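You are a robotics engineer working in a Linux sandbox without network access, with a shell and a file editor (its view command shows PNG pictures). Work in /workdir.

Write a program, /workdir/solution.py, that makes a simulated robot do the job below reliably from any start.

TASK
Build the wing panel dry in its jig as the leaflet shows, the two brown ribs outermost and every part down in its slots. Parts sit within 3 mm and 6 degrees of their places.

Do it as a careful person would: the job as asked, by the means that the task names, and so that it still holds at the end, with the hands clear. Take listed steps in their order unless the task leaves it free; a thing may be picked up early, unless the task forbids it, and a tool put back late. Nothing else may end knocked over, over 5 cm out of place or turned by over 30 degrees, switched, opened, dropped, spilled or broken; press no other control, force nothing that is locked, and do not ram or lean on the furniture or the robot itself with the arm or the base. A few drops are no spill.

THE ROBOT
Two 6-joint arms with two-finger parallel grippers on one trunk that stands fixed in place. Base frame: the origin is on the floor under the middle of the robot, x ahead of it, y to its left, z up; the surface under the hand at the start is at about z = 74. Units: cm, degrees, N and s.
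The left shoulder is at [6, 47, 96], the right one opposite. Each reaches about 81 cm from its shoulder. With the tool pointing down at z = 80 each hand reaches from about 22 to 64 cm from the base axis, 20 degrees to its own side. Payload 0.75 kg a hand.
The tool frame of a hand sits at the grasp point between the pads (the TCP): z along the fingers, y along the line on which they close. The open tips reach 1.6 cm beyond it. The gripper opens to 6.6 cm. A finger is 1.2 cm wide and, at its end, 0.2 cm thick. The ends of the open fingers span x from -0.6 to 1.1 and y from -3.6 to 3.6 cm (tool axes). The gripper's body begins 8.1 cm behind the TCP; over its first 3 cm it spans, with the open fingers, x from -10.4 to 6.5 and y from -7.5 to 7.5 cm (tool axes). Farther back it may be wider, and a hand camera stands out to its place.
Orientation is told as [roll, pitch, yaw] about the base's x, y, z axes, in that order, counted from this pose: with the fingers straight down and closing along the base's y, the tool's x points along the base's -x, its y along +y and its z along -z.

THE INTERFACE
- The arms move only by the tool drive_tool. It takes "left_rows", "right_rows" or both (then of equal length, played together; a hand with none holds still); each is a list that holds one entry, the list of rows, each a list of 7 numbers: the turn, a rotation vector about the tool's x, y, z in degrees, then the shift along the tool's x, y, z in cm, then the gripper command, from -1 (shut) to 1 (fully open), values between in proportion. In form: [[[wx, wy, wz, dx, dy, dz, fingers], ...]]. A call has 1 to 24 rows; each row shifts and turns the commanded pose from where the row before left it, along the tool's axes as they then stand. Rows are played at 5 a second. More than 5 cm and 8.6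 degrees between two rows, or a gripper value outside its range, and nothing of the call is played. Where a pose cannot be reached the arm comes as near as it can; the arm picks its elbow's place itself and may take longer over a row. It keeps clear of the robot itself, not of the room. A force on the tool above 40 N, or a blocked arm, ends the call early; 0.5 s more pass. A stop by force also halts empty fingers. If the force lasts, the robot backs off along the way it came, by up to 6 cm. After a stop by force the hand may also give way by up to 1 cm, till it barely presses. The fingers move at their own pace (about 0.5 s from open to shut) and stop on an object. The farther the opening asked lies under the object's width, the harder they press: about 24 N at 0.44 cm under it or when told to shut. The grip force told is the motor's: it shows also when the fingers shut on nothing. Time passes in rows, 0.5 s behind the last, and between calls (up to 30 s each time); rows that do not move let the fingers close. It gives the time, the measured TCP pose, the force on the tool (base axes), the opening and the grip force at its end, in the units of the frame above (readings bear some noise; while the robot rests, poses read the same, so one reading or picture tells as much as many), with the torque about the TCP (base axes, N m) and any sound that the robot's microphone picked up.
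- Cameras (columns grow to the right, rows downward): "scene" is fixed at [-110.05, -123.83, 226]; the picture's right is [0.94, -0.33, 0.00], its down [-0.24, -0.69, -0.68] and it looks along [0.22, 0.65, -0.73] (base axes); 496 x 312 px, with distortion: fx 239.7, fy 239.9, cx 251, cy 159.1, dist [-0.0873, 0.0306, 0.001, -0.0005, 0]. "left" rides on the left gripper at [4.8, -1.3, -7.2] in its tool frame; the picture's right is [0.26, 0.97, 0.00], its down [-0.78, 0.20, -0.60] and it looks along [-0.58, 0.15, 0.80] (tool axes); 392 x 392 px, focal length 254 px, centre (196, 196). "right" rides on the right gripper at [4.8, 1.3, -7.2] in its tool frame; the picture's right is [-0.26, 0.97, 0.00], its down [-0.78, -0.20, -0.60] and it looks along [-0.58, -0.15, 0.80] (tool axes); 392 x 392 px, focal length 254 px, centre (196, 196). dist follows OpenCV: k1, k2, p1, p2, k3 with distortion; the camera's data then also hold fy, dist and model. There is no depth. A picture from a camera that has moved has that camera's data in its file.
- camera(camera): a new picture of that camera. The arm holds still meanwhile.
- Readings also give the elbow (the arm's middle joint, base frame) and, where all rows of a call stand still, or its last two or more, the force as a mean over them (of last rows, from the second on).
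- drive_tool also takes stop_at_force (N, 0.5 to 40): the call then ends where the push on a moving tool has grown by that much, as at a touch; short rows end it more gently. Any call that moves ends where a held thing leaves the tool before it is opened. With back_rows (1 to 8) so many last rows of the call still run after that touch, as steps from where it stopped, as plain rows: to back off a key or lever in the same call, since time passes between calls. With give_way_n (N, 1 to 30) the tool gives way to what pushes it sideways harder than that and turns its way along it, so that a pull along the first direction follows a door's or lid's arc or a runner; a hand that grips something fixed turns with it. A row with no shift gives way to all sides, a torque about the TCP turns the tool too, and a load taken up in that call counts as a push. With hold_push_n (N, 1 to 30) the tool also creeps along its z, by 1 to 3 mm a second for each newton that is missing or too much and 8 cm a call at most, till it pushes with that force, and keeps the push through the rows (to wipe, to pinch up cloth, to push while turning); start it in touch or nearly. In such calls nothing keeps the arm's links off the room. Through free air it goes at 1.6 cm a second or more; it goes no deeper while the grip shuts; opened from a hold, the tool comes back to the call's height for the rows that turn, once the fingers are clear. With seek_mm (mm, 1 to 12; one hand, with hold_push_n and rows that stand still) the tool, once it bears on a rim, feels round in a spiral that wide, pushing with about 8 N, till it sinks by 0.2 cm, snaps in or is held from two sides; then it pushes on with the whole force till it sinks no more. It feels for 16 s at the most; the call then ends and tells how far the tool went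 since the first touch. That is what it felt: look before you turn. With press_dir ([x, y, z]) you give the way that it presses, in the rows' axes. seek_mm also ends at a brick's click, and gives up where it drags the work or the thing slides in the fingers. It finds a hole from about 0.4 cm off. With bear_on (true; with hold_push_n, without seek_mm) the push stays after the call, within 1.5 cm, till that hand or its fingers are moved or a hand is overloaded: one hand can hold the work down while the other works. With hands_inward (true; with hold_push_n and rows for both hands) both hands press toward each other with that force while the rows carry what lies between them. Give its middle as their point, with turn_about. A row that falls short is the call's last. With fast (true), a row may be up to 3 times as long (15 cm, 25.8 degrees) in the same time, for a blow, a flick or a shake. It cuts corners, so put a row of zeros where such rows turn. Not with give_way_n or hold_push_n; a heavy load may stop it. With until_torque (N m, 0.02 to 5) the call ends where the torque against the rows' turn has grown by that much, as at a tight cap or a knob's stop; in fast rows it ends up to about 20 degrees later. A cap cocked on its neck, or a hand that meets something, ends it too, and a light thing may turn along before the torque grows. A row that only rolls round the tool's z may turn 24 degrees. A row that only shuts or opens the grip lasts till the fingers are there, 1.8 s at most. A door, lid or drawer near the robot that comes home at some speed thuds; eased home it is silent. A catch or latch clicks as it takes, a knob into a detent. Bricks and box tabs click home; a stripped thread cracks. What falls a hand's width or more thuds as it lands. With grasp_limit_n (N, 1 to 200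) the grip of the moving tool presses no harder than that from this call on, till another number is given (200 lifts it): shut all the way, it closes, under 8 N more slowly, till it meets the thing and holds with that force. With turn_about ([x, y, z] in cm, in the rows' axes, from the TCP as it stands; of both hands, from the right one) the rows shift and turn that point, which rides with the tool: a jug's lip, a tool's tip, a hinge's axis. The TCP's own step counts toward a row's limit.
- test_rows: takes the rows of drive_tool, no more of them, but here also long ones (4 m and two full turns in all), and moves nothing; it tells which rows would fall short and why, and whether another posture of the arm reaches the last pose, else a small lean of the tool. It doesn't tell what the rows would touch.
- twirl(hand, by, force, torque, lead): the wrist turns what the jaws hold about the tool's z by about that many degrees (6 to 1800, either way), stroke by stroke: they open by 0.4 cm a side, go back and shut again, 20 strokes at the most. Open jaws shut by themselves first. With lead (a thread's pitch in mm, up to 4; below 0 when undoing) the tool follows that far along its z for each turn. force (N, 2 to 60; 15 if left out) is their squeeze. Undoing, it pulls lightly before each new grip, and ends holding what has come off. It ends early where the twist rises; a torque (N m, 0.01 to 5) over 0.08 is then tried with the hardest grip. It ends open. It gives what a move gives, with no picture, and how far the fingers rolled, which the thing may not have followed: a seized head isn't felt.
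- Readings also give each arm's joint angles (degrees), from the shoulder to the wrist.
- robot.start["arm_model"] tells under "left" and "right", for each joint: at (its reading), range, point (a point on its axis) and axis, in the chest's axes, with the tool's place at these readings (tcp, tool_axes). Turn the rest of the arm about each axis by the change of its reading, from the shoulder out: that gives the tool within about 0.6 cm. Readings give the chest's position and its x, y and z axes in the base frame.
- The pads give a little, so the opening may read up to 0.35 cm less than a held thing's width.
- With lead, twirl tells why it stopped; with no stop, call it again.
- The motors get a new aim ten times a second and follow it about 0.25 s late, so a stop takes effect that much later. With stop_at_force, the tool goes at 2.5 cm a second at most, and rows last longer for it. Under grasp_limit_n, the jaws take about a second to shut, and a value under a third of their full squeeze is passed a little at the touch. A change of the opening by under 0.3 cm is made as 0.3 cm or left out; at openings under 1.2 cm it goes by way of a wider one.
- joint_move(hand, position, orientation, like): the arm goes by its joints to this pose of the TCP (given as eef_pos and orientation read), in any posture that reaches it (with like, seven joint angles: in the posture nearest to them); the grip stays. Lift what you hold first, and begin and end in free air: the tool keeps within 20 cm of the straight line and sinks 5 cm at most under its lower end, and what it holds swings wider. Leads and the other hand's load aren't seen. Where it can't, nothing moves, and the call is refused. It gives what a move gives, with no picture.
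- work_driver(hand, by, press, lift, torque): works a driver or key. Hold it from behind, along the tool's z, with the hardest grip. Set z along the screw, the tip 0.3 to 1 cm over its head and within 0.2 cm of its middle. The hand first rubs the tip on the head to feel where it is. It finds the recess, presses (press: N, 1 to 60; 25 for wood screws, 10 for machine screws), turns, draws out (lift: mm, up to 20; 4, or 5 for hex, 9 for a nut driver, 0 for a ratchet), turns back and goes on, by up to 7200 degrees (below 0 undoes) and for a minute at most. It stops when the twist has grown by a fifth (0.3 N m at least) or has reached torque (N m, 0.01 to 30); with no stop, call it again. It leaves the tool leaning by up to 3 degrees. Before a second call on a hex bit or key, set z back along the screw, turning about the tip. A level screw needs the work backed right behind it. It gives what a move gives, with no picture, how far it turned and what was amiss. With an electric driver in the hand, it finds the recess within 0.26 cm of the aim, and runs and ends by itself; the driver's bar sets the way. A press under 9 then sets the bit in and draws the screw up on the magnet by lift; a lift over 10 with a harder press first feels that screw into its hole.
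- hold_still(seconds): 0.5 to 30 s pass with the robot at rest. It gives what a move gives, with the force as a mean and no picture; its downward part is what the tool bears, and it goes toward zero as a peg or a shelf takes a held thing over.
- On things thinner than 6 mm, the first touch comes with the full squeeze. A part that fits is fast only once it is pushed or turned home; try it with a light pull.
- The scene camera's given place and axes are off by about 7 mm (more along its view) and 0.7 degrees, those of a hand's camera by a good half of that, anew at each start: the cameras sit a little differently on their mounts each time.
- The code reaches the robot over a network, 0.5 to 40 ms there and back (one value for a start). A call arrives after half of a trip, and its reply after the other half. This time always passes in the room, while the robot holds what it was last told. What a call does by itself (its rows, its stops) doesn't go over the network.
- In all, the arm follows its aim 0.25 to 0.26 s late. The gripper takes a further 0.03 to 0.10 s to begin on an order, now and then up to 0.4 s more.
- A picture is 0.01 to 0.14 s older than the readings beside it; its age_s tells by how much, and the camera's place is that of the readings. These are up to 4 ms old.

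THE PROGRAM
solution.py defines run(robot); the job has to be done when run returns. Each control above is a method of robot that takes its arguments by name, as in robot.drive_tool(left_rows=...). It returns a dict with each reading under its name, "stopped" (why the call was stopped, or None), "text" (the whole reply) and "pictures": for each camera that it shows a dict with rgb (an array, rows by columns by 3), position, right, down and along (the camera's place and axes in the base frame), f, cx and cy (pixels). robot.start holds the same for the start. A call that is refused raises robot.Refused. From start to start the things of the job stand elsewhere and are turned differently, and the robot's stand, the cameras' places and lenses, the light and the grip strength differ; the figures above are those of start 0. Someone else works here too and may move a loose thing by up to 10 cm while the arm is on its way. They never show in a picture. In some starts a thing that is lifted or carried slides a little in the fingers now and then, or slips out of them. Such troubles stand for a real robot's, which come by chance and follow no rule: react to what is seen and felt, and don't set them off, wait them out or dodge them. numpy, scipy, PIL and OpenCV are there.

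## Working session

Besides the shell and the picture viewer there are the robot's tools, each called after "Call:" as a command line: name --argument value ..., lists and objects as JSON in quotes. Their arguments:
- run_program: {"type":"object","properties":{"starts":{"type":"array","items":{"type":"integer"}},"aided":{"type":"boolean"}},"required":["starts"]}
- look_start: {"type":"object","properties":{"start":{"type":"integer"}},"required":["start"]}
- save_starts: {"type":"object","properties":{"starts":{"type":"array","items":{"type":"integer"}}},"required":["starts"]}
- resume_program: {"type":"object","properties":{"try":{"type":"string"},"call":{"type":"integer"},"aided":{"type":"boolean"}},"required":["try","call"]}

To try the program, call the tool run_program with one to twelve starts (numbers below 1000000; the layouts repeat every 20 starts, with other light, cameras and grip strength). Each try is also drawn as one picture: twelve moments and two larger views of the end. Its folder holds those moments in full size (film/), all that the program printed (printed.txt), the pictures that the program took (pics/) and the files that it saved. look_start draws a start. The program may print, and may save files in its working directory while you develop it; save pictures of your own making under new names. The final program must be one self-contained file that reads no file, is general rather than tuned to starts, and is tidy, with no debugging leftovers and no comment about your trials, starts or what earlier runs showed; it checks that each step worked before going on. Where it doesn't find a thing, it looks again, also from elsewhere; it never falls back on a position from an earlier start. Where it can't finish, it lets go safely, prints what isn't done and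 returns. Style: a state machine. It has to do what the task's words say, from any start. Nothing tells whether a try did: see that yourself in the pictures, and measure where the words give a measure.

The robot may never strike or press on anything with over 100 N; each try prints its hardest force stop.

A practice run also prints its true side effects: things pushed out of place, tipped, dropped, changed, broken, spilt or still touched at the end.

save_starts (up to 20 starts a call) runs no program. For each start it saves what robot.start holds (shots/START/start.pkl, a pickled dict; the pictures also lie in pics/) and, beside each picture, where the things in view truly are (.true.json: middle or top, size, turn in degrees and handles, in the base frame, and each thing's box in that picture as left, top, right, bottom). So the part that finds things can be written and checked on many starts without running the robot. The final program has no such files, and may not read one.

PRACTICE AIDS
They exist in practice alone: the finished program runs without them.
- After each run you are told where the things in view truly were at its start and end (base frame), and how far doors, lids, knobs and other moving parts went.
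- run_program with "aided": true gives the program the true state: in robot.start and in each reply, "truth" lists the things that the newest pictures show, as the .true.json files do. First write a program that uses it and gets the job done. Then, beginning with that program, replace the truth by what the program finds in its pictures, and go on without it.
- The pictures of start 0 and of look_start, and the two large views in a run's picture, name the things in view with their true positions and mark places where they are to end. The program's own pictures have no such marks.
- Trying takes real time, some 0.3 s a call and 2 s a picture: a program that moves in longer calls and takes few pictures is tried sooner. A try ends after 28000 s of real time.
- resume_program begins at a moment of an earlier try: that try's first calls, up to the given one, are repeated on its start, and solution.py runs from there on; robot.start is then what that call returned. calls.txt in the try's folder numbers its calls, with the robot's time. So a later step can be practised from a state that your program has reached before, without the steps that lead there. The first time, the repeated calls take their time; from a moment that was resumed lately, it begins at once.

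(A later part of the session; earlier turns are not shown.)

```bash
cd /workdir && cat src/20_shapes.py src/50_room.py
```

```text
# ---------------------------------------------------------------- shapes
# A thing's x runs from the wing's nose to its tail, y along the span and z up
# from its underside.

COLOURS = dict(
    table=(119, 98, 69), plate=(178, 187, 186), rail=(140, 148, 147), block=(118, 135, 148),
    mark=(50, 58, 125), label=(190, 168, 50), white=(220, 226, 223), ply=(178, 168, 130),
    burnt=(80, 62, 52), green=(100, 165, 115), lime=(108, 175, 128), foam=(155, 192, 209),
    brown=(100, 74, 54), dark_brown=(64, 52, 46), rack=(66, 72, 76), blue=(56, 80, 132),
    tray=(192, 188, 150), carbon=(52, 54, 55), spruce=(200, 158, 100), grey=(80, 84, 84),
    balsa=(225, 222, 195), finger=(60, 62, 62))
STATIONS = np.arange(-15, 16, 5)
MAIN_X, REAR_X = -4.0, 3.5
PLATE_Z, RAIL_Z = 1.15, 2.15


class Shape:
    """A body of flat faces, each of one colour."""

    def __init__(self):
        self.vertices, self.faces, self.paints = [], [], []

    def add_face(self, corners, paint):
        self.faces.append(np.array(corners))
        self.paints.append(paint)

    def loft(self, rings, paint, end_paint=None, skinned=False):
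        """Joins polygons of equal corner count. If skinned, the outer bands have the end paint."""
        rings = np.array(rings, float)
        area = np.cross(rings[0], np.roll(rings[0], -1, 0)).sum(0)
        if area @ (rings[-1] - rings[0]).mean(0) < 0:
            rings = rings[:, ::-1]
        index = len(self.vertices) + np.arange(rings.size // 3).reshape(rings.shape[:2])
        following = np.roll(index, -1, 1)
        self.vertices += list(rings.reshape(-1, 3))
        for k in range(len(rings) - 1):
            for corners in zip(index[k], following[k], following[k + 1], index[k + 1]):
                self.add_face(corners, end_paint if skinned and k in (0, len(rings) - 2) else paint)
        self.add_face(index[0, ::-1], end_paint or paint)
        self.add_face(index[-1], end_paint or paint)
        return self

    def box(self, xs, ys, zs, paint, chamfer=0.0):
        (x0, x1), (y0, y1) = sorted(xs), sorted(ys)
        levels = [(zs[0], 0), (zs[1] - chamfer, 0)] + [(zs[1], chamfer)] * (chamfer > 0)
        return self.loft([[(x0 + c, y0 + c, z), (x1 - c, y0 + c, z), (x1 - c, y1 - c, z),
                           (x0 + c, y1 - c, z)] for z, c in levels], paint)

    def bar(self, profile, length, paint, end_paint=None):
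        rings = [[(x, y, z) for x, z in profile] for y in (-length / 2, length / 2)]
        return self.loft(rings, paint, end_paint)

    def decal(self, corners, paint):
        index = len(self.vertices) + np.arange(len(corners))
        self.vertices += list(np.array(corners, float))
        self.add_face(index, paint)
        return self

    def patch(self, x, y, z, width, length, paint):
        return self.decal([(x + a * width / 2, y + b * length / 2, z + 0.01)
                           for a, b in ((-1, -1), (1, -1), (1, 1), (-1, 1))], paint)

    def include(self, other, pose):
        first = len(self.vertices)
        self.vertices += list(apply(pose, other.vertices))
        for face, paint in zip(other.faces, other.paints):
            self.add_face(face + first, paint)
        return self

    def finish(self):
        self.vertices = np.array(self.vertices)
        areas = np.array([np.cross(self.vertices[f], self.vertices[np.roll(f, -1)]).sum(0) / 2
                          for f in self.faces])
        self.areas = norm(areas)
        self.normals = areas / self.areas[:, None]
        self.anchors = np.array([face[0] for face in self.faces])
        self.colours = np.array([COLOURS[paint] for paint in self.paints], np.float32)
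        self.low, self.high = self.vertices.min(0), self.vertices.max(0)
        self.centre = (self.low + self.high) / 2
        owners = {}
        for k, face in enumerate(self.faces):
            for pair in zip(face, np.roll(face, -1)):
                owners.setdefault(tuple(sorted(pair)), []).append(k)
        self.edges = np.array(list(owners))
        self.edge_faces = np.array([(faces[0], faces[-1]) for faces in owners.values()])
        self.gentle = ((self.normals[self.edge_faces].prod(1).sum(1) > 0.78)
                       & (np.ptp(self.edge_faces, axis=1) > 0)
                       & (np.ptp(self.colours[self.edge_faces], axis=1) == 0).all(1))
        return self

    def outline(self, step):
        """Points along all edges, about one in each cube of that size."""
        points = np.concatenate([np.linspace(a, b, int(2 * norm(b - a) / step) + 2)
                                 for a, b in self.vertices[self.edges]])
        points = points[np.argsort(-norm(points - self.centre))]
        return points[np.unique(np.floor((points - self.centre) / step), axis=0,
                                return_index=True)[1]]

    def scatter(self, face, count):
        """Random points on one face."""
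        corners = self.vertices[self.faces[face]]
        normal = self.normals[face]
        flat = np.delete(np.arange(3), np.abs(normal).argmax())
        contour = corners[:, flat].astype(np.float32)
        points = RANDOM.uniform(corners.min(0), corners.max(0), (4 * count, 3))
        axis = np.abs(normal).argmax()
        points[:, axis] -= (points - corners[0]) @ normal / normal[axis]
        inside = [cv2.pointPolygonTest(contour, tuple(p), False) >= 0 for p in points[:, flat]]
        return points[inside][:count]


def circle(x, z, radius, corners):
    angles = np.arange(corners) * 2 * np.pi / corners
    return np.c_[x + radius * np.cos(angles), z + radius * np.sin(angles)]


def notch(x, half_width, floor, before, after, chamfer):
    """The corners of a chamfered slot in an edge; the chamfer's sign leads into the material."""
    wide = half_width + abs(chamfer)
    return [(x - wide, before), (x - half_width, before + chamfer), (x - half_width, floor),
            (x + half_width, floor), (x + half_width, after + chamfer), (x + wide, after)]


def jig_shape():
    shape = Shape().box((-11.05, 11.05), (-19.5, 19.5), (0, PLATE_Z), "plate")
    shape.patch(-10.43, 0, PLATE_Z, 1.27, 4, "white")
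    for x in (MAIN_X, REAR_X):
        shape.box((x - 1.08, x + 1.08), (-18.42, 18.42), (PLATE_Z, RAIL_Z), "rail")
        for y in STATIONS:
            shape.patch(x, y, RAIL_Z, 2.16, 0.14, "mark")
        for end in (-1, 1):
            shape.loft([[(x + a, end * b, z) for a, b in (
                (c - 1.08, 16.2 + c), (-0.27 - c, 16.2 + c), (-0.27 - c, 17.53 + c),
                (0.27 + c, 17.53 + c), (0.27 + c, 16.2 + c), (1.08 - c, 16.2 + c),
                (1.08 - c, 18.42 - c), (c - 1.08, 18.42 - c))]
                for z, c in ((RAIL_Z, 0), (3.44, 0), (3.69, 0.25))], "block")
    for end in (-1, 1):
        shape.patch(-0.26, end * 7.5, PLATE_Z, 1.16, 3.55, "label")
        cradle, stop = (end * 11.4, end * 13.6), (end * 15.41, end * 16.61)
        for walls, stop_xs, top in (((-10.14, -9.54, -7.68, -7.07), (-9.35, -7.88), 3.36),
                                    ((5.08, 5.69, 9.56, 10.16), (5.89, 9.36), 2.86)):
            shape.box(walls[::3], cradle, (PLATE_Z, RAIL_Z), "block")
            shape.box(walls[:2], cradle, (RAIL_Z, top), "block", 0.2)
            shape.box(walls[2:], cradle, (RAIL_Z, top), "block", 0.2)
            shape.box(stop_xs, stop, (PLATE_Z, top), "block", 0.2)
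    return shape


def spar_shape(height, floor, edge_paint, face_paint):
    profile = [(17.5, height), (17.5, 0), (-17.5, 0), (-17.5, height)]
    for y in STATIONS:
        profile += notch(y, 0.33, floor, height, height, -0.18)
    rings = [[(x, y, z) for y, z in profile] for x in (-0.25, 0.25)]
    return Shape().loft(rings, edge_paint, face_paint)


def rib_shape(edge_paint, face_paint, layers):
    bottom = ([(-6.65, 0)] + notch(-3.0, 0.28, 1.47, 0, 0, 0.15)
              + notch(4.5, 0.28, 0.96, 0, 0, 0.15) + [(6.65, 0)])
    top = ([(-6.65, 2.31)] + notch(-5.09, 0.52, 1.66, 2.69, 2.9, -0.15)
           + [(-2.7, 3.03), (-1.2, 2.94), (0.3, 2.78)]
           + notch(2.47, 0.33, 1.57, 2.43, 2.28, -0.15) + [(4.8, 1.84), (6.65, 1.31)])
    shape = Shape().loft([[(x, y, z) for x, z in bottom + top[::-1]] for y in layers],
                         edge_paint, face_paint, len(layers) > 2)
    for side in (-1, 1):
        hole = circle(0, 0, 1, 10)[::-side] * [0.9, 0.58] + [-0.3, 1.38]
        shape.decal(np.insert(hole, 1, 0.31 * side, 1), edge_paint)
    return shape


def servo_shape():
    return (Shape().box((-3.4, 3.4), (-2.1, 2.1), (0, 0.25), "tray")
            .box((-2.59, 0.59), (-0.6, 0.6), (0.25, 0.5), "blue")
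            .box((-2.17, 0.17), (-0.6, 0.6), (0.5, 2.41), "blue")
            .box((-1.92, -0.1), (-0.25, 0.25), (2.72, 2.9), "white"))


def rib_holder_shape():
    shape = Shape().box((-6.6, 6.6), (-11.76, 11.76), (0, 0.58), "rack")
    for y in 3.5 * np.arange(-3, 4):
        for end in (-1, 1):
            for side in (-1, 1):
                shape.box((end * 4.86, end * 6.24), (y + side * 0.32, y + side * 0.89),
                          (0.58, 1.44), "rack", 0.15)
    return shape


def spar_holder_shape():
    shape = Shape().box((-3.18, 3.18), (-13.48, 13.48), (0, 0.58), "rack")
    for x in (-2, 2):
        for end in (-1, 1):
            for side in (-1, 1):
                shape.box((x + side * 0.28, x + side * 0.88), (end * 11.49, end * 13.48),
                          (0.58, 1.69), "rack", 0.2)
    return shape


def strip_holder_shape():
    shape = Shape().box((-9.8, 9.8), (-1.5, 1.5), (0, 0.4), "rack")
    shape.box((-1.5, 1.5), (-9, 9), (0, 0.4), "rack")
    for ys in ((-11, -9), (9, 11)):
        shape.box((-9.8, 9.8), ys, (0, 1.4), "rack")
        for xs in ((7.25, 7.65), (8.75, 9.15)):
            shape.box(xs, ys, (1.4, 2.0), "rack")
    return shape


def table_shape():
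    """The table top in the jig's axes, without the stretch behind the jig where the leaflet stands."""
    corners = [(-26, -109), (44, -109), (44, -22), (12, -22), (12, 25), (44, 25), (44, 51), (-26, 51)]
    return Shape().decal([(x, y, -0.01) for x, y in corners], "table")


def finger_shape():
    """The finger on the tool's +y side, with the hand shut."""
    sections = ((1.6, -0.15, 0.87, 0, 0.08), (-3.9, -2.2, 2.15, 0.42, 2.1),
                (-5.2, -2.7, 3.1, 0.52, 2.6), (-7.5, -2.0, 2.3, 0.7, 2.6))
    return Shape().loft([[(x0, y0, z), (x1, y0, z), (x1, y1, z), (x0, y1, z)]
                         for z, x0, x1, y0, y1 in sections], "finger")


def hand_shape():
    """All of the hand behind the fingers: rail, camera, housing and wrist."""
    return (Shape().box((-1.9, 2.1), (-7.6, 7.6), (-10.2, -7.5), "finger")
            .box((4.3, 6.6), (-2.5, 2.5), (-9.3, -7.0), "finger")
            .bar([(-9.6, -9.1), (-11.2, -12.2), (-7.3, -14.3), (-3.5, -13), (-3.5, -11)],
                 5.4, "finger")
            .box((-3.6, 3.6), (-3.6, 3.6), (-23, -10.2), "finger"))


NOSE_PROFILE = [(0.9, 0), (0.9, 2.29), (0.1, 1.89), (-0.5, 1.43), (-0.82, 1.03), (-0.9, 0.71),
                (-0.8, 0.33), (-0.55, 0.08), (-0.1, 0)]
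SHAPES = {kind: shape.finish() for kind, shape in {
    "table": table_shape(),
    "jig": jig_shape(),
    "spar holder": spar_holder_shape(),
    "rib holder": rib_holder_shape(),
    "strip holder": strip_holder_shape(),
    "main spar": spar_shape(2.9, 1.38, "burnt", "ply"),
    "rear spar": spar_shape(1.8, 0.89, "lime", "green"),
    "end rib": rib_shape("dark_brown", "brown", (-0.3, 0.3)),
    "foam rib": rib_shape("foam", "ply", (-0.3, -0.21, 0.21, 0.3)),
    "servo mount": servo_shape(),
    "carbon tube": Shape().bar(circle(0, 0.5, 0.5, 12), 32.6, "carbon"),
    "stringer": Shape().box((-0.3, 0.3), (-16.3, 16.3), (0, 0.8), "spruce"),
    "leading edge": Shape().bar(NOSE_PROFILE, 30.6, "grey"),
    "trailing edge": Shape().bar([(-1.9, 0), (1.9, 0), (1.9, 0.26), (-1.9, 1.28)], 30.6, "balsa"),
    "finger": finger_shape(),
    "hand": hand_shape(),
}.items()}
FINGER_POINTS = SHAPES["finger"].outline(0.35)
FINGER_POINTS = FINGER_POINTS[(FINGER_POINTS[:, 2] > -2.5) | (np.arange(len(FINGER_POINTS)) % 4 == 0)]
BODY_POINTS = SHAPES["hand"].outline(2.0)


def both_fingers(points, opening):
    points = points + np.multiply.outer(opening, [[0, 0.5, 0]])
    return np.concatenate([points, points * [1, -1, 1]], -2)


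def hand_items(tool, opening):
    mirrored = np.diag([1.0, -1, 1, 1])
    return [(SHAPES["hand"], tool), (SHAPES["finger"], tool @ shift(y=opening / 2)),
            (SHAPES["finger"], tool @ mirrored @ shift(y=opening / 2))]


# ---------------------------------------------------------------- free room

class Relief:
    """The height of everything on the table, for keeping clear of it."""

    CELL, CORNER, CELLS = 0.2, np.array([0.0, -100.0]), (500, 950)
    ROBOT_FRONT, ROBOT_TOP = 19.0, 96.0
    LEAFLET_FOOT, LEAFLET_SIDE, LEAFLET_SLOPE, LEAFLET_HEIGHT = 11.0, 30.0, 1.9, 26.4

    def __init__(self, items, jig, clutter):
        self.exact = np.full(self.CELLS, TABLE_Z, np.float32)
        tops = []
        for shape, pose in items:
            vertices = apply(pose, shape.vertices)
            tops += [vertices[shape.faces[k]] for k in np.flatnonzero(shape.normals @ pose[2, :3] > 0.1)]
        for corners in sorted(tops, key=lambda corners: corners[:, 2].max()):
            cells = (corners[:, 1::-1] - self.CORNER[::-1]) / self.CELL
            cv2.fillPoly(self.exact, [np.round(cells * 16).astype(np.int32)],
                         float(corners[:, 2].max()), 8, 4)
        x, y = self.centres()
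        local = inverse(jig @ shift(self.LEAFLET_FOOT))
        behind, across = (local[k, 0] * x + local[k, 1] * y + local[k, 3] for k in (0, 1))
        board = np.minimum(behind * self.LEAFLET_SLOPE, self.LEAFLET_HEIGHT) * (np.abs(across) < self.LEAFLET_SIDE)
        self.exact = np.maximum(self.exact, TABLE_Z + board).astype(np.float32)
        self.exact[(x < self.ROBOT_FRONT) & (np.abs(y) < 58)] = self.ROBOT_TOP
        self.near, self.wide = self.grown(0.2), self.grown(0.8)
        self.roomy = np.maximum(self.grown(1.6), TABLE_Z + clutter)

    @classmethod
    def centres(cls):
        return (cls.CORNER[0] + cls.CELL * np.arange(cls.CELLS[0])[:, None],
                cls.CORNER[1] + cls.CELL * np.arange(cls.CELLS[1]))

    def grown(self, radius):
        size = 2 * round(radius / self.CELL) + 1
        return cv2.dilate(self.exact, cv2.getStructuringElement(cv2.MORPH_ELLIPSE, (size, size)))

    def under(self, heights, points):
        cells = np.round((points[..., :2] - self.CORNER) / self.CELL).astype(int)
        return heights[np.clip(cells[..., 0], 0, self.CELLS[0] - 1),
                       np.clip(cells[..., 1], 0, self.CELLS[1] - 1)]

    def gap(self, heights, frames, points):
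        points = apply(frames, points)
        return (points[..., 2] - self.under(heights, points)).min(-1)

    def grasp_gaps(self, tools, openings):
        """The room under a hand at work: as it is, and were its fingers a little off."""
        fingers = both_fingers(FINGER_POINTS, openings)
        body = self.gap(self.wide, tools, BODY_POINTS) - 0.5
        return np.minimum(body, [self.gap(heights, tools, fingers) for heights in (self.exact, self.near)])

    def travel_gap(self, tools, points):
        return self.gap(self.roomy, tools, points)


def hand_points(opening):
    return np.r_[both_fingers(FINGER_POINTS[::4], opening), BODY_POINTS]


def arm_points(arm, joints):
    """Points on the hand and along the forearm."""
    tool = arm.calibration.tool(arm.hand, joints)
    elbow = apply(shoulder(arm.hand) @ turn("z", -SIDE[arm.hand] * joints[0])
                  @ turn("y", joints[1] + ELBOW_OFFSET), [0, 0, UPPER_ARM])
    return np.r_[apply(tool, hand_points(arm.opening)),
                 np.linspace(apply(tool, [0, 0, -WRIST_TO_TCP]), elbow, 10)]


def distance_to(obstacle, tools, points):
    """The least distance from points that ride with each tool frame to the obstacle's points."""
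    return cKDTree(obstacle).query(apply(tools, points), distance_upper_bound=20)[0].min(-1)


def detours(arm, start, goal, share):
    """Tool frames along ever wider ways between two sets of joint angles. The wrist rises and
    draws in on the way; with a dwell it does so before it sets out."""
    usual = [(0, 0, 0), (3, 0, 0), (3, 4, 0), (7, 2, 0), (7, 9, 0), (5, 0, 0.1), (13, 5, 0), (13, 14, 0)]
    for lift, pull, dwell in [*usual, *RANDOM.uniform((2, -7, 0), (24, 22, 0.3), (60, 3))]:
        progress = np.clip((share - dwell) / (1 - 2 * dwell), 0, 1)
        direct = arm.calibration.tool(arm.hand, start + progress[:, None] * (goal - start))
        wrists = apply(direct, [0, 0, -WRIST_TO_TCP])
        inward = (shoulder(arm.hand)[:3, 3] - wrists) * [1, 1, 0]
        wrists += np.sin(np.pi * share)[:, None] ** 0.6 * (pull * inward / norm(inward)[:, None]
                                                           + [0, 0, lift])
        swing = heading(direct[-1]) - heading(direct[0])
        rest = twist_between(direct[0], turn("z", -swing) @ direct[-1]) * [0, 0, 0, 1, 1, 1]
        level = [turn("z", progress * angle) @ direct[0] @ from_twist(progress[:, None] * rest)
                 for angle in (swing - 360 * np.sign(swing), swing)]
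        for tools in (*level, direct):
            tools[:, :3, 3] = wrists
            yield tools @ shift(z=WRIST_TO_TCP)


def route(arm, start, goal, relief, points, obstacle):
    """A dense joint path that keeps the points, which ride with the tool, clear of everything."""
    share, ends = np.linspace(0, 1, 61), arm.calibration.tool(arm.hand, np.array([start, goal]))
    room = min(0, joint_room(start), joint_room(goal)) - 2
    gaps = relief.travel_gap(ends, points) - 0.1
    needed = np.minimum(np.minimum(gaps[0] + 8 * share, gaps[1] + 8 * (1 - share)), 1.5)
    apart = min(5, distance_to(obstacle, ends, points).min() - 0.5)
    for tools in detours(arm, start, goal, share):
        path = arm.solve(tools)
        if (joint_room(path).min() > room and np.abs(np.diff(path, axis=0)).max() < 15
                and (relief.travel_gap(tools, points) > needed).all()
                and distance_to(obstacle, tools, points).min() > apart):
            return path
    return None


def viewpoints(arm, points, distances, relief, obstacle, count=4000):
    """Random joint angles that aim the hand's camera at the points, and how well each shows
    each point: not at all, or the better the nearer and steeper."""
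    uniform = RANDOM.uniform
    mount = arm.calibration.mount(arm.hand)
    tools = (turn("z", uniform(-180, 180, count)) @ turn("y", 55 * uniform(0, 1, count) ** 0.6)
             @ turn("z", uniform(-180, 180, count)) @ DOWN)
    ray = np.c_[uniform(-0.2, 0.2, count), uniform(-0.5, 0.1, count), np.ones(count)]
    aim = apply(mount, ray * (uniform(*distances, count) / norm(ray))[:, None])
    share = uniform(0, 1, (count, 1)) ** 0.5
    targets = share * RANDOM.choice(points, count) + (1 - share) * points.mean(0)
    tools[:, :3, 3] = targets - np.einsum("nij,nj->ni", tools[:, :3, :3], aim)
    joints = arm.solve(tools)
    usable = (joint_room(joints) > 4) & (np.abs(joints[:, 3]) < 80)
    usable[usable] = relief.travel_gap(tools[usable], hand_points(FULL_OPENING)) > 1.5
    usable[usable] = distance_to(obstacle, tools[usable], hand_points(FULL_OPENING)) > 7
    cameras = tools[usable] @ mount
    seen = apply(inverse(cameras), points)
    pixels = np.round(project(seen)).astype(int)
    x, y = np.moveaxis(np.clip(pixels, 0, SIZE - 1), -1, 0)
    shown = (np.abs(pixels - MIDDLE) < MIDDLE - 10).all(-1) & ~finger_mask(mount, FULL_OPENING, 8)[y, x]
    rays = (cameras[:, None, :3, 3] - points) / norm(seen)[..., None]
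    sight = points[:, None] + rays[:, :, None] * np.arange(2.5, 20, 3)[:, None]
    shown &= cKDTree(obstacle).query(sight, distance_upper_bound=2)[0].min(-1) > 1.9
    steepness = (cameras[:, 2, 3:] - points[:, 2]) / norm(seen)
    return joints[usable], (shown * np.minimum(1, steepness / 0.75) ** 2
                            * np.minimum(1, np.mean(distances) / norm(seen)) ** 2)
```

```bash
cd /workdir && cat src/30_vision.py src/40_arms.py
```

```text
# ---------------------------------------------------------------- vision

SIZE, FOCAL, MIDDLE, NEAR = 392, 254.4, 195.5, 0.8
RAY = ((np.arange(SIZE) - MIDDLE) / FOCAL).astype(np.float32)
TONE_AXES = np.array([[1 / 3, 1 / 3, 1 / 3], [1.2, 0, -1.2], [-1, 2, -1]], np.float32).T
SHAPE_ERROR, SHARP_FROM = 0.04, 4.0
Fit = namedtuple("Fit", "pose score count covariance")


def project(points):
    return points[..., :2] / np.maximum(points[..., 2:], 1e-3) * FOCAL + MIDDLE


def tone(colours):
    """Brightness and two hues on a log scale, so that steps do not depend on the exposure."""
    return np.log(np.maximum(colours, 0) + 10) @ TONE_AXES


def shade(upness):
    return 0.47 + 0.53 * np.clip(upness, -0.3, 1)


def sample(image, pixels):
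    grid = pixels.reshape(len(pixels), -1, 2).astype(np.float32)
    values = cv2.remap(image, grid, None, cv2.INTER_LINEAR, borderMode=cv2.BORDER_REPLICATE)
    return values.reshape(pixels.shape[:-1] + image.shape[2:])


def clip_near(corners):
    kept = []
    for a, b in zip(corners, np.roll(corners, -1, 0)):
        if a[2] >= NEAR:
            kept.append(a)
        if (a[2] >= NEAR) != (b[2] >= NEAR):
            kept.append(a + (b - a) * (NEAR - a[2]) / (b[2] - a[2]))
    return np.array(kept)


def finger_mask(mount, opening, margin):
    """The pixels that the hand's own fingers may cover."""
    mask = np.zeros((SIZE, SIZE), np.uint8)
    for points in np.split(both_fingers(FINGER_POINTS, opening), 2):
        points = apply(inverse(mount), points[points[:, 2] > -5.6])
        hull = cv2.convexHull(np.round(project(points[points[:, 2] > NEAR])).astype(np.int32))
        cv2.fillPoly(mask, [hull], 1)
        cv2.polylines(mask, [hull], True, 1, 2 * margin + 1)
    return mask > 0


class Picture:
    def __init__(self, rgb, hand, joints, opening, calibration):
        self.rgb, self.intruders, self.correction = np.asarray(rgb, np.float32), [], np.eye(4)
        self.hand, self.joints, self.opening, self.calibration = hand, joints, opening, calibration

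    @property
    def camera(self):
        return self.calibration.camera(self.hand, self.joints) @ self.correction

    def hidden(self):
        margin = 5 if self.calibration.count(self.hand) > 3 else 16
        return finger_mask(self.calibration.mount(self.hand), self.opening, margin)


class Drawing:
    """What a picture would show of some shapes."""

    def __init__(self, picture, items=()):
        self.picture, self.hidden = picture, picture.hidden()
        self.camera = picture.camera
        self.nearness = np.zeros((SIZE, SIZE), np.float32)
        self.face = np.zeros((SIZE, SIZE), np.int32)
        self.planes, self.colours, self.upness = [np.zeros(3)], [np.full(3, 110, np.float32)], [0.0]
        for shape, pose in items:
            self.draw(shape, pose)

    def with_shape(self, shape, pose):
        other = object.__new__(Drawing)
        other.picture, other.hidden, other.camera = self.picture, self.hidden, self.camera
        other.nearness, other.face = self.nearness.copy(), self.face.copy()
        other.planes, other.colours, other.upness = self.planes[:], self.colours[:], self.upness[:]
        other.draw(shape, pose)
        return other

    def draw(self, shape, pose):
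        local = inverse(self.camera) @ pose
        vertices = apply(local, shape.vertices)
        normals = shape.normals @ local[:3, :3].T
        offsets = (normals * vertices[shape.anchors]).sum(1)
        upness = shape.normals @ pose[2, :3]
        colours = shape.colours * shade(upness)[:, None].astype(np.float32)
        for k in np.flatnonzero(offsets < -1e-6):
            corners = vertices[shape.faces[k]]
            if corners[:, 2].min() < NEAR:
                corners = clip_near(corners)
                if len(corners) < 3:
                    continue
            pixels = project(corners)
            x0, y0 = np.maximum(np.floor(pixels.min(0)), 0).astype(int)
            x1, y1 = np.minimum(np.ceil(pixels.max(0)) + 1, SIZE).astype(int)
            if x1 <= x0 or y1 <= y0:
                continue
            cover = np.zeros((y1 - y0, x1 - x0), np.uint8)
            cv2.fillPoly(cover, [np.round((pixels - (x0, y0)) * 16).astype(np.int32)], 1, 8, 4)
            plane = (normals[k] / offsets[k]).astype(np.float32)
            nearness = np.minimum(plane[0] * RAY[x0:x1] + (plane[1] * RAY[y0:y1] + plane[2])[:, None],
                                  np.float32(1 / corners[:, 2].min()))
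            window = np.s_[y0:y1, x0:x1]
            front = (cover > 0) & (nearness > self.nearness[window])
            self.nearness[window][front] = nearness[front]
            self.face[window][front] = len(self.planes)
            self.planes.append(plane)
            self.colours.append(colours[k])
            self.upness.append(upness[k])

    def image(self):
        return np.array(self.colours)[self.face]

    def visible_edges(self, shape, pose, step=3.5):
        """Points on the shape's edges, if it were added: place, edge, normal, the step in tone
        across them, and by how much shadows and sheen may lower or raise that step."""
        points, edges, normals = edge_points(shape, inverse(self.camera) @ pose, step)
        if not len(points):
            return points, edges, normals, np.zeros((0, 3)), np.zeros((0, 2))
        drawing, pixels = self.with_shape(shape, pose), project(points)
        sides = pixels[:, None] + np.array([-1, 1])[:, None] * normals[:, None] * 1.2
        x, y = np.moveaxis(np.clip(np.round(sides).astype(int), 0, SIZE - 1), -1, 0)
        faces = drawing.face[y, x]
        own = faces >= len(self.planes)
        behind = ((np.array(drawing.planes)[faces] * points[:, None]).sum(2) - 1) * points[:, 2:]
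        tones = tone(sample(cv2.GaussianBlur(drawing.image(), (0, 0), 0.7),
                            pixels[:, None] + np.array([-1.5, 1.5])[:, None] * normals[:, None]))
        steps = tones[:, 1] - tones[:, 0]
        keep = (own.any(1) & (behind < 0.06).any(1) & ~self.hidden[y, x].any(1)
                & (np.abs(pixels - MIDDLE) < MIDDLE - 4).all(1) & (norm(steps) > 0.12)
                & (norm(points) > SHARP_FROM))
        sideways = 1 - np.clip(np.array(drawing.upness)[faces], 0, 1)
        darker, brighter = 0.08 + np.maximum(0.45 * ~own, 0.15 * sideways), 0.08 + 0.4 * sideways
        slack = darker[:, ::-1] + brighter
        return points[keep], edges[keep], normals[keep], steps[keep], slack[keep]


def edge_points(shape, local, step):
    """Points at even pixel steps along the creases and outlines that lie within the picture."""
    vertices = apply(local, shape.vertices)
    facing = (shape.normals @ local[:3, :3].T * vertices[shape.anchors]).sum(1) < 0
    facing = facing[shape.edge_faces].sum(1)
    a, b = vertices[shape.edges[(facing == 1) | (facing == 2) & ~shape.gentle].T]
    first, last, slope = np.zeros(len(a)), np.ones(len(a)), MIDDLE / FOCAL
    for plane in ((0, 0, 1, -NEAR), (1, 0, slope, 0), (-1, 0, slope, 0),
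                  (0, 1, slope, 0), (0, -1, slope, 0)):
        at_a, at_b = a @ plane[:3] + plane[3], b @ plane[:3] + plane[3]
        crossing = at_a / np.where(at_a == at_b, 1e-9, at_a - at_b)
        first = np.where(at_a < 0, np.maximum(first, np.where(at_b < 0, 2, crossing)), first)
        last = np.where(at_b < 0, np.minimum(last, crossing), last)
    a, b = a + first[:, None] * (b - a), a + last[:, None] * (b - a)
    run = project(b) - project(a)
    length = np.where(last > first, norm(run), 0)
    counts = np.where(length > 1.8, np.maximum(1, (length - 1) // step), 0).astype(int)
    edge = np.repeat(np.arange(len(a)), counts)
    share = (np.arange(len(edge)) - (np.cumsum(counts) - counts)[edge] + 0.5) / counts[edge]
    a, b, run = a[edge], b[edge], run[edge] / length[edge, None]
    share = share * a[:, 2] / (share * a[:, 2] + (1 - share) * b[:, 2])
    return a + share[:, None] * (b - a), edge, run[:, ::-1] * [-1, 1]


def find_steps(rgb, pixels, normals, expected, slack, radius):
    """Looks across each edge for its step in tone. Gives, for each pixel of the way, how alike
    the step there is, and the offsets and likenesses of the three best steps."""
    line = pixels[:, None] + np.arange(-radius - 2.5, radius + 3)[:, None] * normals[:, None]
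    along = (normals[:, ::-1] * [1, -1])[:, None]
    profile = sum(sample(rgb, line + side * along) for side in (-1.2, 0, 1.2)) / 3
    tones = tone(profile)
    steps = tones[:, 4:-1] - tones[:, 1:-4]
    wanted = np.repeat(expected[:, None], steps.shape[1], 1)
    wanted[..., 0] += np.clip(steps[..., 0] - wanted[..., 0], -slack[:, :1], slack[:, 1:])
    likeness = 2 * (steps * wanted).sum(2) / ((steps ** 2 + wanted ** 2).sum(2) + 0.012)
    likeness = np.clip(likeness, 0, 1) ** 4
    slope = norm(profile[:, 2:-1] - profile[:, 1:-2] + 0.5 * (profile[:, 3:] - profile[:, :-3]))
    before, here, after = slope[:, :-2], slope[:, 1:-1], slope[:, 2:]
    peak = (here >= before) & (here > after)
    offsets = np.arange(-radius, radius + 1) + peak * 0.5 * (before - after) / np.minimum(
        before - 2 * here + after, -1e-6)
    best = np.argsort(-likeness * peak, 1)[:, :3]
    return (likeness, np.take_along_axis(offsets, best, 1),
            np.take_along_axis(likeness * peak, best, 1))


def measure_edges(shape, pose, backdrops, radius):
    """For all visible edge points: how many share their edge, pixels per cm, pixels per twist
    of the shape, and the steps found."""
    rows = []
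    for backdrop in backdrops:
        points, edges, normals, *looks = backdrop.visible_edges(shape, pose)
        if len(points):
            to_shape = inverse(pose) @ backdrop.camera
            gradient = np.c_[normals, -(normals * points[:, :2]).sum(1) / points[:, 2]]
            gradient = gradient * FOCAL / points[:, 2:] @ to_shape[:3, :3].T
            motion = np.c_[gradient, np.radians(np.cross(apply(to_shape, points), gradient))]
            rows.append((np.bincount(edges)[edges], FOCAL / points[:, 2], motion,
                         *find_steps(backdrop.picture.rgb, project(points), normals, *looks, radius)))
    return [np.concatenate(column) for column in zip(*rows)]


def best_jump(motion, likeness, covariance, radius):
    """The twist, drawn from the covariance, that brings most edges onto their steps."""
    likeness = cv2.dilate(likeness.astype(np.float32), np.ones((1, 3)))
    likeness = cv2.GaussianBlur(likeness, (9, 1), radius / 15)
    chosen = RANDOM.permutation(len(motion))[:400]
    root, best = np.linalg.cholesky(covariance), np.zeros(6)
    for scale in (0.9, 0.45, 0.2, 0.1):
        twists = np.r_[[best], best + scale * RANDOM.standard_normal((2500, 6)) @ root.T]
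        moved = np.round(twists @ motion[chosen].T).astype(int)
        found = likeness[chosen, np.clip(moved + radius, 0, 2 * radius)] * (np.abs(moved) < radius)
        best = twists[found.mean(1).argmax()]
    return best


def fit(shape, guess, covariance, backdrops, radius=0):
    """Moves a shape from the guess onto the edges in the pictures. The covariance, in the
    shape's axes, says how far it may be off; with a radius (pixels) it first searches that far."""
    pose, stiffness = guess, np.linalg.inv(covariance)
    if radius:
        edges = measure_edges(shape, pose, backdrops, radius)
        if edges:
            pose = pose @ from_twist(best_jump(edges[2], edges[3], covariance, radius))
    for reach, sharpness in ((10, 3.0), (5, 1.4), (4, 0.7), (4, 0.6))[radius == 0:]:
        edges = measure_edges(shape, pose, backdrops, reach)
        if not edges or len(edges[0]) < 8:
            return Fit(guess, 0.0, 0, covariance)
        sharing, scale, motion, _, offsets, likeness = edges
        twist, so_far = np.zeros(6), twist_between(guess, pose)
        for width in np.geomspace(max(sharpness, reach / 3), sharpness, 6):
            widths = np.maximum(width, SHAPE_ERROR * scale)[:, None]
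            weights = likeness * np.exp(-0.5 * ((offsets - (motion @ twist)[:, None]) / widths) ** 2)
            total = weights.sum(1)
            trust = total / (total + 0.08) / (max(width, 1) ** 2 + sharing * (SHAPE_ERROR * scale) ** 2)
            aim = (weights * offsets).sum(1) / (total + 1e-9)
            information = motion.T @ (motion * trust[:, None])
            twist = np.linalg.solve(information + stiffness,
                                    motion.T @ (trust * aim) - stiffness @ so_far)
        pose = pose @ from_twist(twist)
    return Fit(pose, weights.max(1).mean(), len(motion), np.linalg.inv(information + stiffness))


def edge_support(shape, pose, backdrops, stretch=1.0):
    """For points on the edges of a strip: their places along it, the numbers of their edges,
    and how clearly the pictures show them."""
    rows = [(np.zeros(0), np.zeros(0, int), np.zeros(0))]
    for k, backdrop in enumerate(backdrops):
        points, edges, normals, *looks = backdrop.visible_edges(shape, pose * [1, stretch, 1, 1], 1.0)
        if len(points):
            _, offsets, likeness = find_steps(backdrop.picture.rgb, project(points), normals, *looks, 4)
            rows.append((apply(inverse(pose) @ backdrop.camera, points)[:, 1], edges * len(backdrops) + k,
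                         (likeness * np.exp(-0.5 * (offsets / 2) ** 2)).max(1)))
    return map(np.concatenate, zip(*rows))


def find_ends(shape, match, backdrops, reach=10.0):
    """Moves the match of a strip along its length, to where its sides stop and its ends show."""
    half, slides = shape.high[1], np.arange(-reach, reach, 0.2)
    along, edges, support = edge_support(shape, match.pose, backdrops, 1 + reach / half)
    within = np.abs(along) < half
    usual = (np.bincount(edges, support * within) / (np.bincount(edges, within) + 1))[edges]
    by_sides = (0.6 * (np.abs(along - slides[:, None]) < half) @ (usual * (support - usual / 2))
                - 0.5 * np.abs(slides) - 0.5 * (np.abs(slides) > 0.25))

    def worth(k):
        along, _, support = edge_support(shape, match.pose @ shift(y=slides[k]), backdrops)
        return by_sides[k] + (support - 0.3)[np.abs(along) > half - 0.005].sum()

    slide = slides[max(np.argsort(-by_sides)[:25], key=worth)]
    return fit(shape, match.pose @ shift(y=slide), match.covariance + spread(0, 0.2, 0, 0, 0, 0), backdrops)


def misfit(difference):
    return np.minimum(((difference / np.float32([0.3, 0.13, 0.13])) ** 2).sum(-1), 9) / 9


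def true_tones(backdrop):
    """The picture's tones without the camera's cast, and how ill the backdrop explains them."""
    seen = tone(cv2.GaussianBlur(backdrop.picture.rgb, (0, 0), 0.8))
    error = seen - tone(backdrop.image())
    usable = error[~backdrop.hidden & (backdrop.face > 0)][::23]
    trials = usable[RANDOM.integers(len(usable), size=200)]
    support = (1 - misfit(1.5 * (usable[None] - trials[:, None]))).sum(1)
    support *= np.exp(-0.5 * ((trials / [0.35, 0.2, 0.2]) ** 2).sum(1))
    cast = usable[misfit(usable - trials[support.argmax()]) < 0.3].mean(0)
    return seen - cast, misfit(error - cast)


def colour_gains(backdrop, colours, width):
    """For each colour, how much better than the backdrop it explains each pixel.
    Even areas much wider than width (pixels), and all beyond the table, count for nothing."""
    seen, unexplained = true_tones(backdrop)
    gains = []
    for colour in colours:
        gain = (unexplained - misfit(seen - tone(np.float32(colour)))) * ~backdrop.hidden
        wide = cv2.morphologyEx(cv2.blur(gain, (3, 3)), cv2.MORPH_OPEN, np.ones((width, width)))
        gains.append((gain - np.maximum(wide, 0)) * (backdrop.face > 0))
    return np.array(gains, np.float32)


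def in_sight(backdrop, points):
    """The pixels of some points, and whether they lie within the picture and behind no shape."""
    seen = apply(inverse(backdrop.camera), points).astype(np.float32)
    pixels = project(seen)
    return pixels, ((np.abs(pixels - MIDDLE) < MIDDLE).all(-1) & (seen[..., 2] > NEAR)
                    & (sample(backdrop.nearness, pixels) * (seen[..., 2] - 0.6) < 1))


def surface_spots(shape, lying, count=120):
    """Points spread over the faces that show from above, with their normals and colours."""
    normals = shape.normals @ lying[:3, :3].T
    levels = np.round(np.clip(normals[:, 2], 0, 1) * 2) / 2
    colours = shape.colours * shade(levels)[:, None]
    paint = np.unique(colours, axis=0, return_inverse=True)[1]
    areas = shape.areas * (normals[:, 2] > -0.3)
    chance = areas * (1 + 2 * levels) / (np.bincount(paint, areas)[paint] + 1) ** 0.5
    drawn = np.searchsorted(np.cumsum(chance) / chance.sum(), (np.arange(count) + 0.5) / count)
    spots = [(point, face) for face, number in zip(*np.unique(drawn, return_counts=True))
             for point in shape.scatter(face, number)]
    faces = [face for _, face in spots]
    return apply(lying, [point for point, _ in spots]), normals[faces], list(map(tuple, colours[faces]))


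class GainMaps:
    """How well the pictures bear out a colour at each cell of the level planes over an area."""

    CELL, LEVEL, SIDES = 0.33, 0.4, 8

    def __init__(self, backdrops, palette, width, area, reach):
        self.backdrops, self.palette, self.corner = backdrops, palette, np.array(area[0], float)
        self.cells = np.ceil((area[1] - self.corner) / self.CELL).astype(int)
        self.border = int(reach / self.CELL) + 2
        self.gains = [colour_gains(b, palette, int(min(width * FOCAL / (b.camera[2, 3] - TABLE_Z), 301)))
                      for b in backdrops]
        self.planes, self.maps = {}, {}

    def plane(self, level):
        """For each picture: where it shows the cells of that level, and the directions toward it."""
        if level not in self.planes:
            x, y = np.meshgrid(*(start + self.CELL * np.arange(-self.border, count + self.border)
                                 for start, count in zip(self.corner, self.cells)), indexing="ij")
            points = np.stack([x, y, np.full_like(x, TABLE_Z + level * self.LEVEL)], -1)
            views, cover = [], 0.7
            for backdrop in self.backdrops:
                pixels, free = in_sight(backdrop, points)
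                toward = backdrop.camera[:3, 3] - points
                toward *= (free / norm(toward))[..., None]
                cover += toward[..., 2] * sample(np.float32(~backdrop.hidden), pixels)
                views.append((pixels, toward))
            self.planes[level] = [(pixels, np.float32(toward / cover[..., None])) for pixels, toward in views]
        return self.planes[level]

    def of(self, colour, level, side):
        """The map for a face that looks toward one of the sides, or up if the side is -1."""
        key = colour, level, side
        if key not in self.maps:
            facing = np.float32([0, 0, 1] if side < 0 else turn("z", 360 * side / self.SIDES)[:3, 0])
            self.maps[key] = sum(sample(gains[colour], pixels) * np.maximum(toward @ facing, 0)
                                 for gains, (pixels, toward) in zip(self.gains, self.plane(level)))
        return self.maps[key]

    def peaks(self, points, normals, paint, count):
        """The best scores, and their places in the area, for coloured points that move as one."""
        steps = np.round(points / [self.CELL, self.CELL, self.LEVEL]).astype(int)
        sides = np.round(np.arctan2(normals[:, 1], normals[:, 0]) * self.SIDES / 2 / np.pi) % self.SIDES
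        total, (rows, columns) = np.zeros(self.cells, np.float32), self.cells.tolist()
        for (i, j, level), side, colour in zip((steps + [self.border, self.border, 0]).tolist(),
                                               np.where(normals[:, 2] < 0.5, sides, -1).tolist(), paint):
            total += self.of(colour, level, side)[i:i + rows, j:j + columns]
        cells = np.argwhere((total >= cv2.dilate(total, np.ones((7, 7)))) & (total > 0))
        scores = total[tuple(cells.T)]
        return [(scores[k], self.corner + self.CELL * cells[k]) for k in np.argsort(-scores)[:count]]


def distinct(shape, candidates, count):
    """The best of some scored poses, with at most two of them in the same place."""
    kept, corners = [], [shape.low, shape.high]
    for score, pose in sorted(candidates, key=lambda candidate: -candidate[0]):
        apart = [norm(apply(pose, corners) - apply(other, corners)).max() for _, other in kept]
        if min(apart, default=9) > 1.6 and sum(distance < 4 for distance in apart) < 2:
            kept.append((score, pose))
        if len(kept) == count:
            break
    return kept


def search(shape, lyings, backdrops, heights, area, count, width=9.0):
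    """The likeliest poses of a shape by its colours, out of all places in the area (two corners)
    and all headings. It lies in one of the lyings (frames), at one of the heights over the table."""
    spots = [surface_spots(shape, lying) for lying in lyings]
    palette = sorted({colour for _, _, colours in spots for colour in colours})
    reach = max(norm(points[:, :2]).max() for points, _, _ in spots)
    maps = GainMaps(backdrops, palette, width, area, reach)
    each, found = count if len(lyings) == 1 else 3, []
    for lying, (points, normals, colours) in zip(lyings, spots):
        paint, candidates = [palette.index(colour) for colour in colours], []
        for turned in turn("z", np.linspace(0, 360, 2 * int(reach * 4.5), endpoint=False)):
            for height in heights:
                peaks = maps.peaks(apply(turned, points) + [0, 0, height], apply(turned, normals), paint, each)
                candidates += [(score, shift(*place, TABLE_Z + height) @ turned @ lying)
                               for score, place in peaks]
        found += distinct(shape, candidates, each)
    return [pose for _, pose in sorted(found, key=lambda candidate: -candidate[0])[:count]]
# ---------------------------------------------------------------- arms

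FULL_OPENING, TIP = 6.6, 1.6


class Interrupted(Exception):
    """A move did not run to its end."""


def frame_to_reading(tool):
    angles = Rotation.from_matrix((tool @ DOWN)[:3, :3]).as_euler("xyz", degrees=True)
    return tool[:3, 3].round(1).tolist(), angles.round(1).tolist()


def reading_to_frame(position, orientation):
    tool = shift(*position)
    tool[:3, :3] = Rotation.from_euler("xyz", orientation, degrees=True).as_matrix()
    return tool @ DOWN


def weight_torques(hand, joints):
    """What the arm's own weight asks of each joint, in units of its full stretch."""
    nearby = joints + 0.5 * np.r_[np.eye(6), -np.eye(6)]
    heights = apply(forward(hand, nearby), [[0, 0, -WRIST_TO_TCP], [-1, 0, -11]])[..., 2]
    energy = heights @ [1, 1.2] + 0.8 * UPPER_ARM * np.cos(np.radians(nearby[:, 1] + ELBOW_OFFSET))
    return np.degrees(energy[:6] - energy[6:]) / 100


class Arm:
    """Moves one arm by its joints, and leads each joint by what its load and friction take."""

    SOFTNESS = np.array([0, 0.94, 0.92, 4.8, 2.0, 5.0])
    FRICTION = np.array([0.3, 0.12, 0.2, 0.15, 0.12, 0.3])
    LOAD_FRICTION = np.array([0, 0.48, 0.28, 0, 0, 0])
    STILL = np.array([0.03, 0.06, 0.06, 0.08, 0.08, 0.1])

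    def __init__(self, robot, hand, calibration):
        self.robot, self.hand, self.calibration = robot, hand, calibration
        self.trim = np.zeros((2, 6))
        self.opening = FULL_OPENING
        self.read(robot.start)
        self.command, self.in_step = forward(hand, self.joints), False

    @property
    def tool(self):
        return self.calibration.tool(self.hand, self.joints)

    def solve(self, tools):
        return self.calibration.joints(self.hand, tools)

    def read(self, reply):
        self.joints = backward(self.hand, reading_to_frame(reply[self.hand + "_eef_pos"],
                                                           reply[self.hand + "_orientation"]))
        self.width = reply[self.hand + "_width"]

    def picture(self):
        rgb = self.robot.camera(camera=self.hand)["pictures"][self.hand]["rgb"]
        return Picture(rgb, self.hand, self.joints, self.width, self.calibration)

    def call(self, control, **arguments):
        """Runs a move. Where it ends early, the robot's commanded pose is no longer known."""
        try:
            reply = control(**arguments)
        except self.robot.Refused as refusal:
            raise Interrupted(str(refusal)) from refusal
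        self.read(reply)
        if reply["stopped"] or "out of reach" in reply["text"]:
            self.command, self.in_step = forward(self.hand, self.joints), False
            raise Interrupted(reply["stopped"] or "a pose was out of reach")

    def jump(self, joints):
        """Lets the robot find its own way through free air, which also fixes its commanded pose."""
        position, orientation = frame_to_reading(forward(self.hand, joints))
        self.call(self.robot.joint_move, hand=self.hand, position=position, orientation=orientation,
                  like=np.insert(joints, 2, 0).tolist())
        self.command, self.in_step = reading_to_frame(position, orientation), True

    def send(self, commands):
        """Plays joint commands, one a row. Rows are rounded as the robot takes them."""
        grip = float(np.clip(2 * self.opening / FULL_OPENING - 1, -1, 1))
        for first in range(0, len(commands), 24):
            command, rows = self.command, []
            for tool in forward(self.hand, commands[first:first + 24]):
                step = twist_between(command, tool).round(2)
                command = command @ from_twist(step)
                rows.append([*np.roll(step, 3).tolist(), grip])
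            self.call(self.robot.drive_tool, **{self.hand + "_rows": [rows]})
            self.command = command

    def lead(self, joints):
        """How far each command must lie from its joint to turn it backward, and forward."""
        load = weight_torques(self.hand, joints)
        friction = self.FRICTION + self.LOAD_FRICTION * np.abs(load)
        return self.SOFTNESS * load + [-friction, friction] + self.trim

    def glide(self, goals, touching=False):
        """Goes through these joint angles, one a row. Free moves teach it the friction."""
        commands, at, way = [], self.joints, np.zeros(6)
        for goal in goals:
            moving = np.abs(goal - at) > self.STILL
            way, at = np.where(moving, np.sign(goal - at), way), np.where(moving, goal, at)
            back, forth = self.lead(goal)
            commands.append(np.where(way, goal, at) + (back + forth + way * (forth - back)) / 2)
        self.send(commands)
        if not touching:
            lesson = 0.25 * np.clip(goals[-1] - self.joints, -0.4, 0.4)
            self.trim = np.clip(0.97 * self.trim + lesson * [way < 0, way > 0], -0.6, 0.6)

    def follow(self, path, pace=2.6, touching=False):
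        """Follows a dense joint path at up to pace cm a row, starting and ending gently."""
        frames = forward(self.hand, path)
        steps = twist_between(frames[:-1], frames[1:])
        effort = np.max([norm(steps[:, :3]), norm(steps[:, 3:]) / 2.3,
                         np.abs(np.diff(path, axis=0)).max(1) / 3], 0)
        length = np.r_[0, np.cumsum(effort + 1e-6)]
        rows = int(length[-1] / pace) + 2
        speed = np.minimum(np.minimum(np.arange(rows), np.arange(rows)[::-1]) * 0.35 + 0.3, 1)
        marks = np.cumsum(speed) * length[-1] / speed.sum()
        if speed.sum() * pace < length[-1]:
            speed = np.insert(speed, rows // 2, [1, 1])
            marks = np.cumsum(speed) * length[-1] / speed.sum()
        self.glide(np.stack([np.interp(marks, length, angles) for angles in path.T], 1), touching)

    def line(self, *tools, pace=1.2, touching=False):
        """Moves the tool in straight lines through these frames."""
        frames = [self.tool[None]]
        for tool in tools:
            start = frames[-1][-1]
            frames.append(start @ from_twist(np.linspace(0, 1, 13)[1:, None] * twist_between(start, tool)))
        path = self.solve(np.concatenate(frames))
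        if (joint_room(path) < -9).any():
            raise Interrupted("a straight move leaves the arm's reach")
        self.follow(path, pace, touching)

    def miss(self, tool, points):
        """How far points that ride with the tool lie from where they would be at that frame."""
        return apply(self.tool, points) - apply(tool, points)

    def settle(self, tool, points, tolerance, tries=5):
        """Corrects the tool until the points lie within the tolerance of their places, seen from
        above. The shoulder, which sticks the most, stays as it is if the height allows."""
        for _ in range(tries):
            if norm(self.miss(tool, points) * [1, 1, 0.25]).max() <= tolerance:
                break
            goals = self.solve(shift(z=np.linspace(-0.15, 0.25, 17)) @ tool)
            self.glide([goals[np.abs(goals[:, 1] - self.joints[1]).argmin()]])

    def slack(self):
        """The command at which no joint pushes either way."""
        return self.joints + self.lead(self.joints).mean(0)

    def grip(self, opening):
        slack = self.slack()
        self.send([slack])
        self.opening = opening
        self.send([slack] * 2)
```

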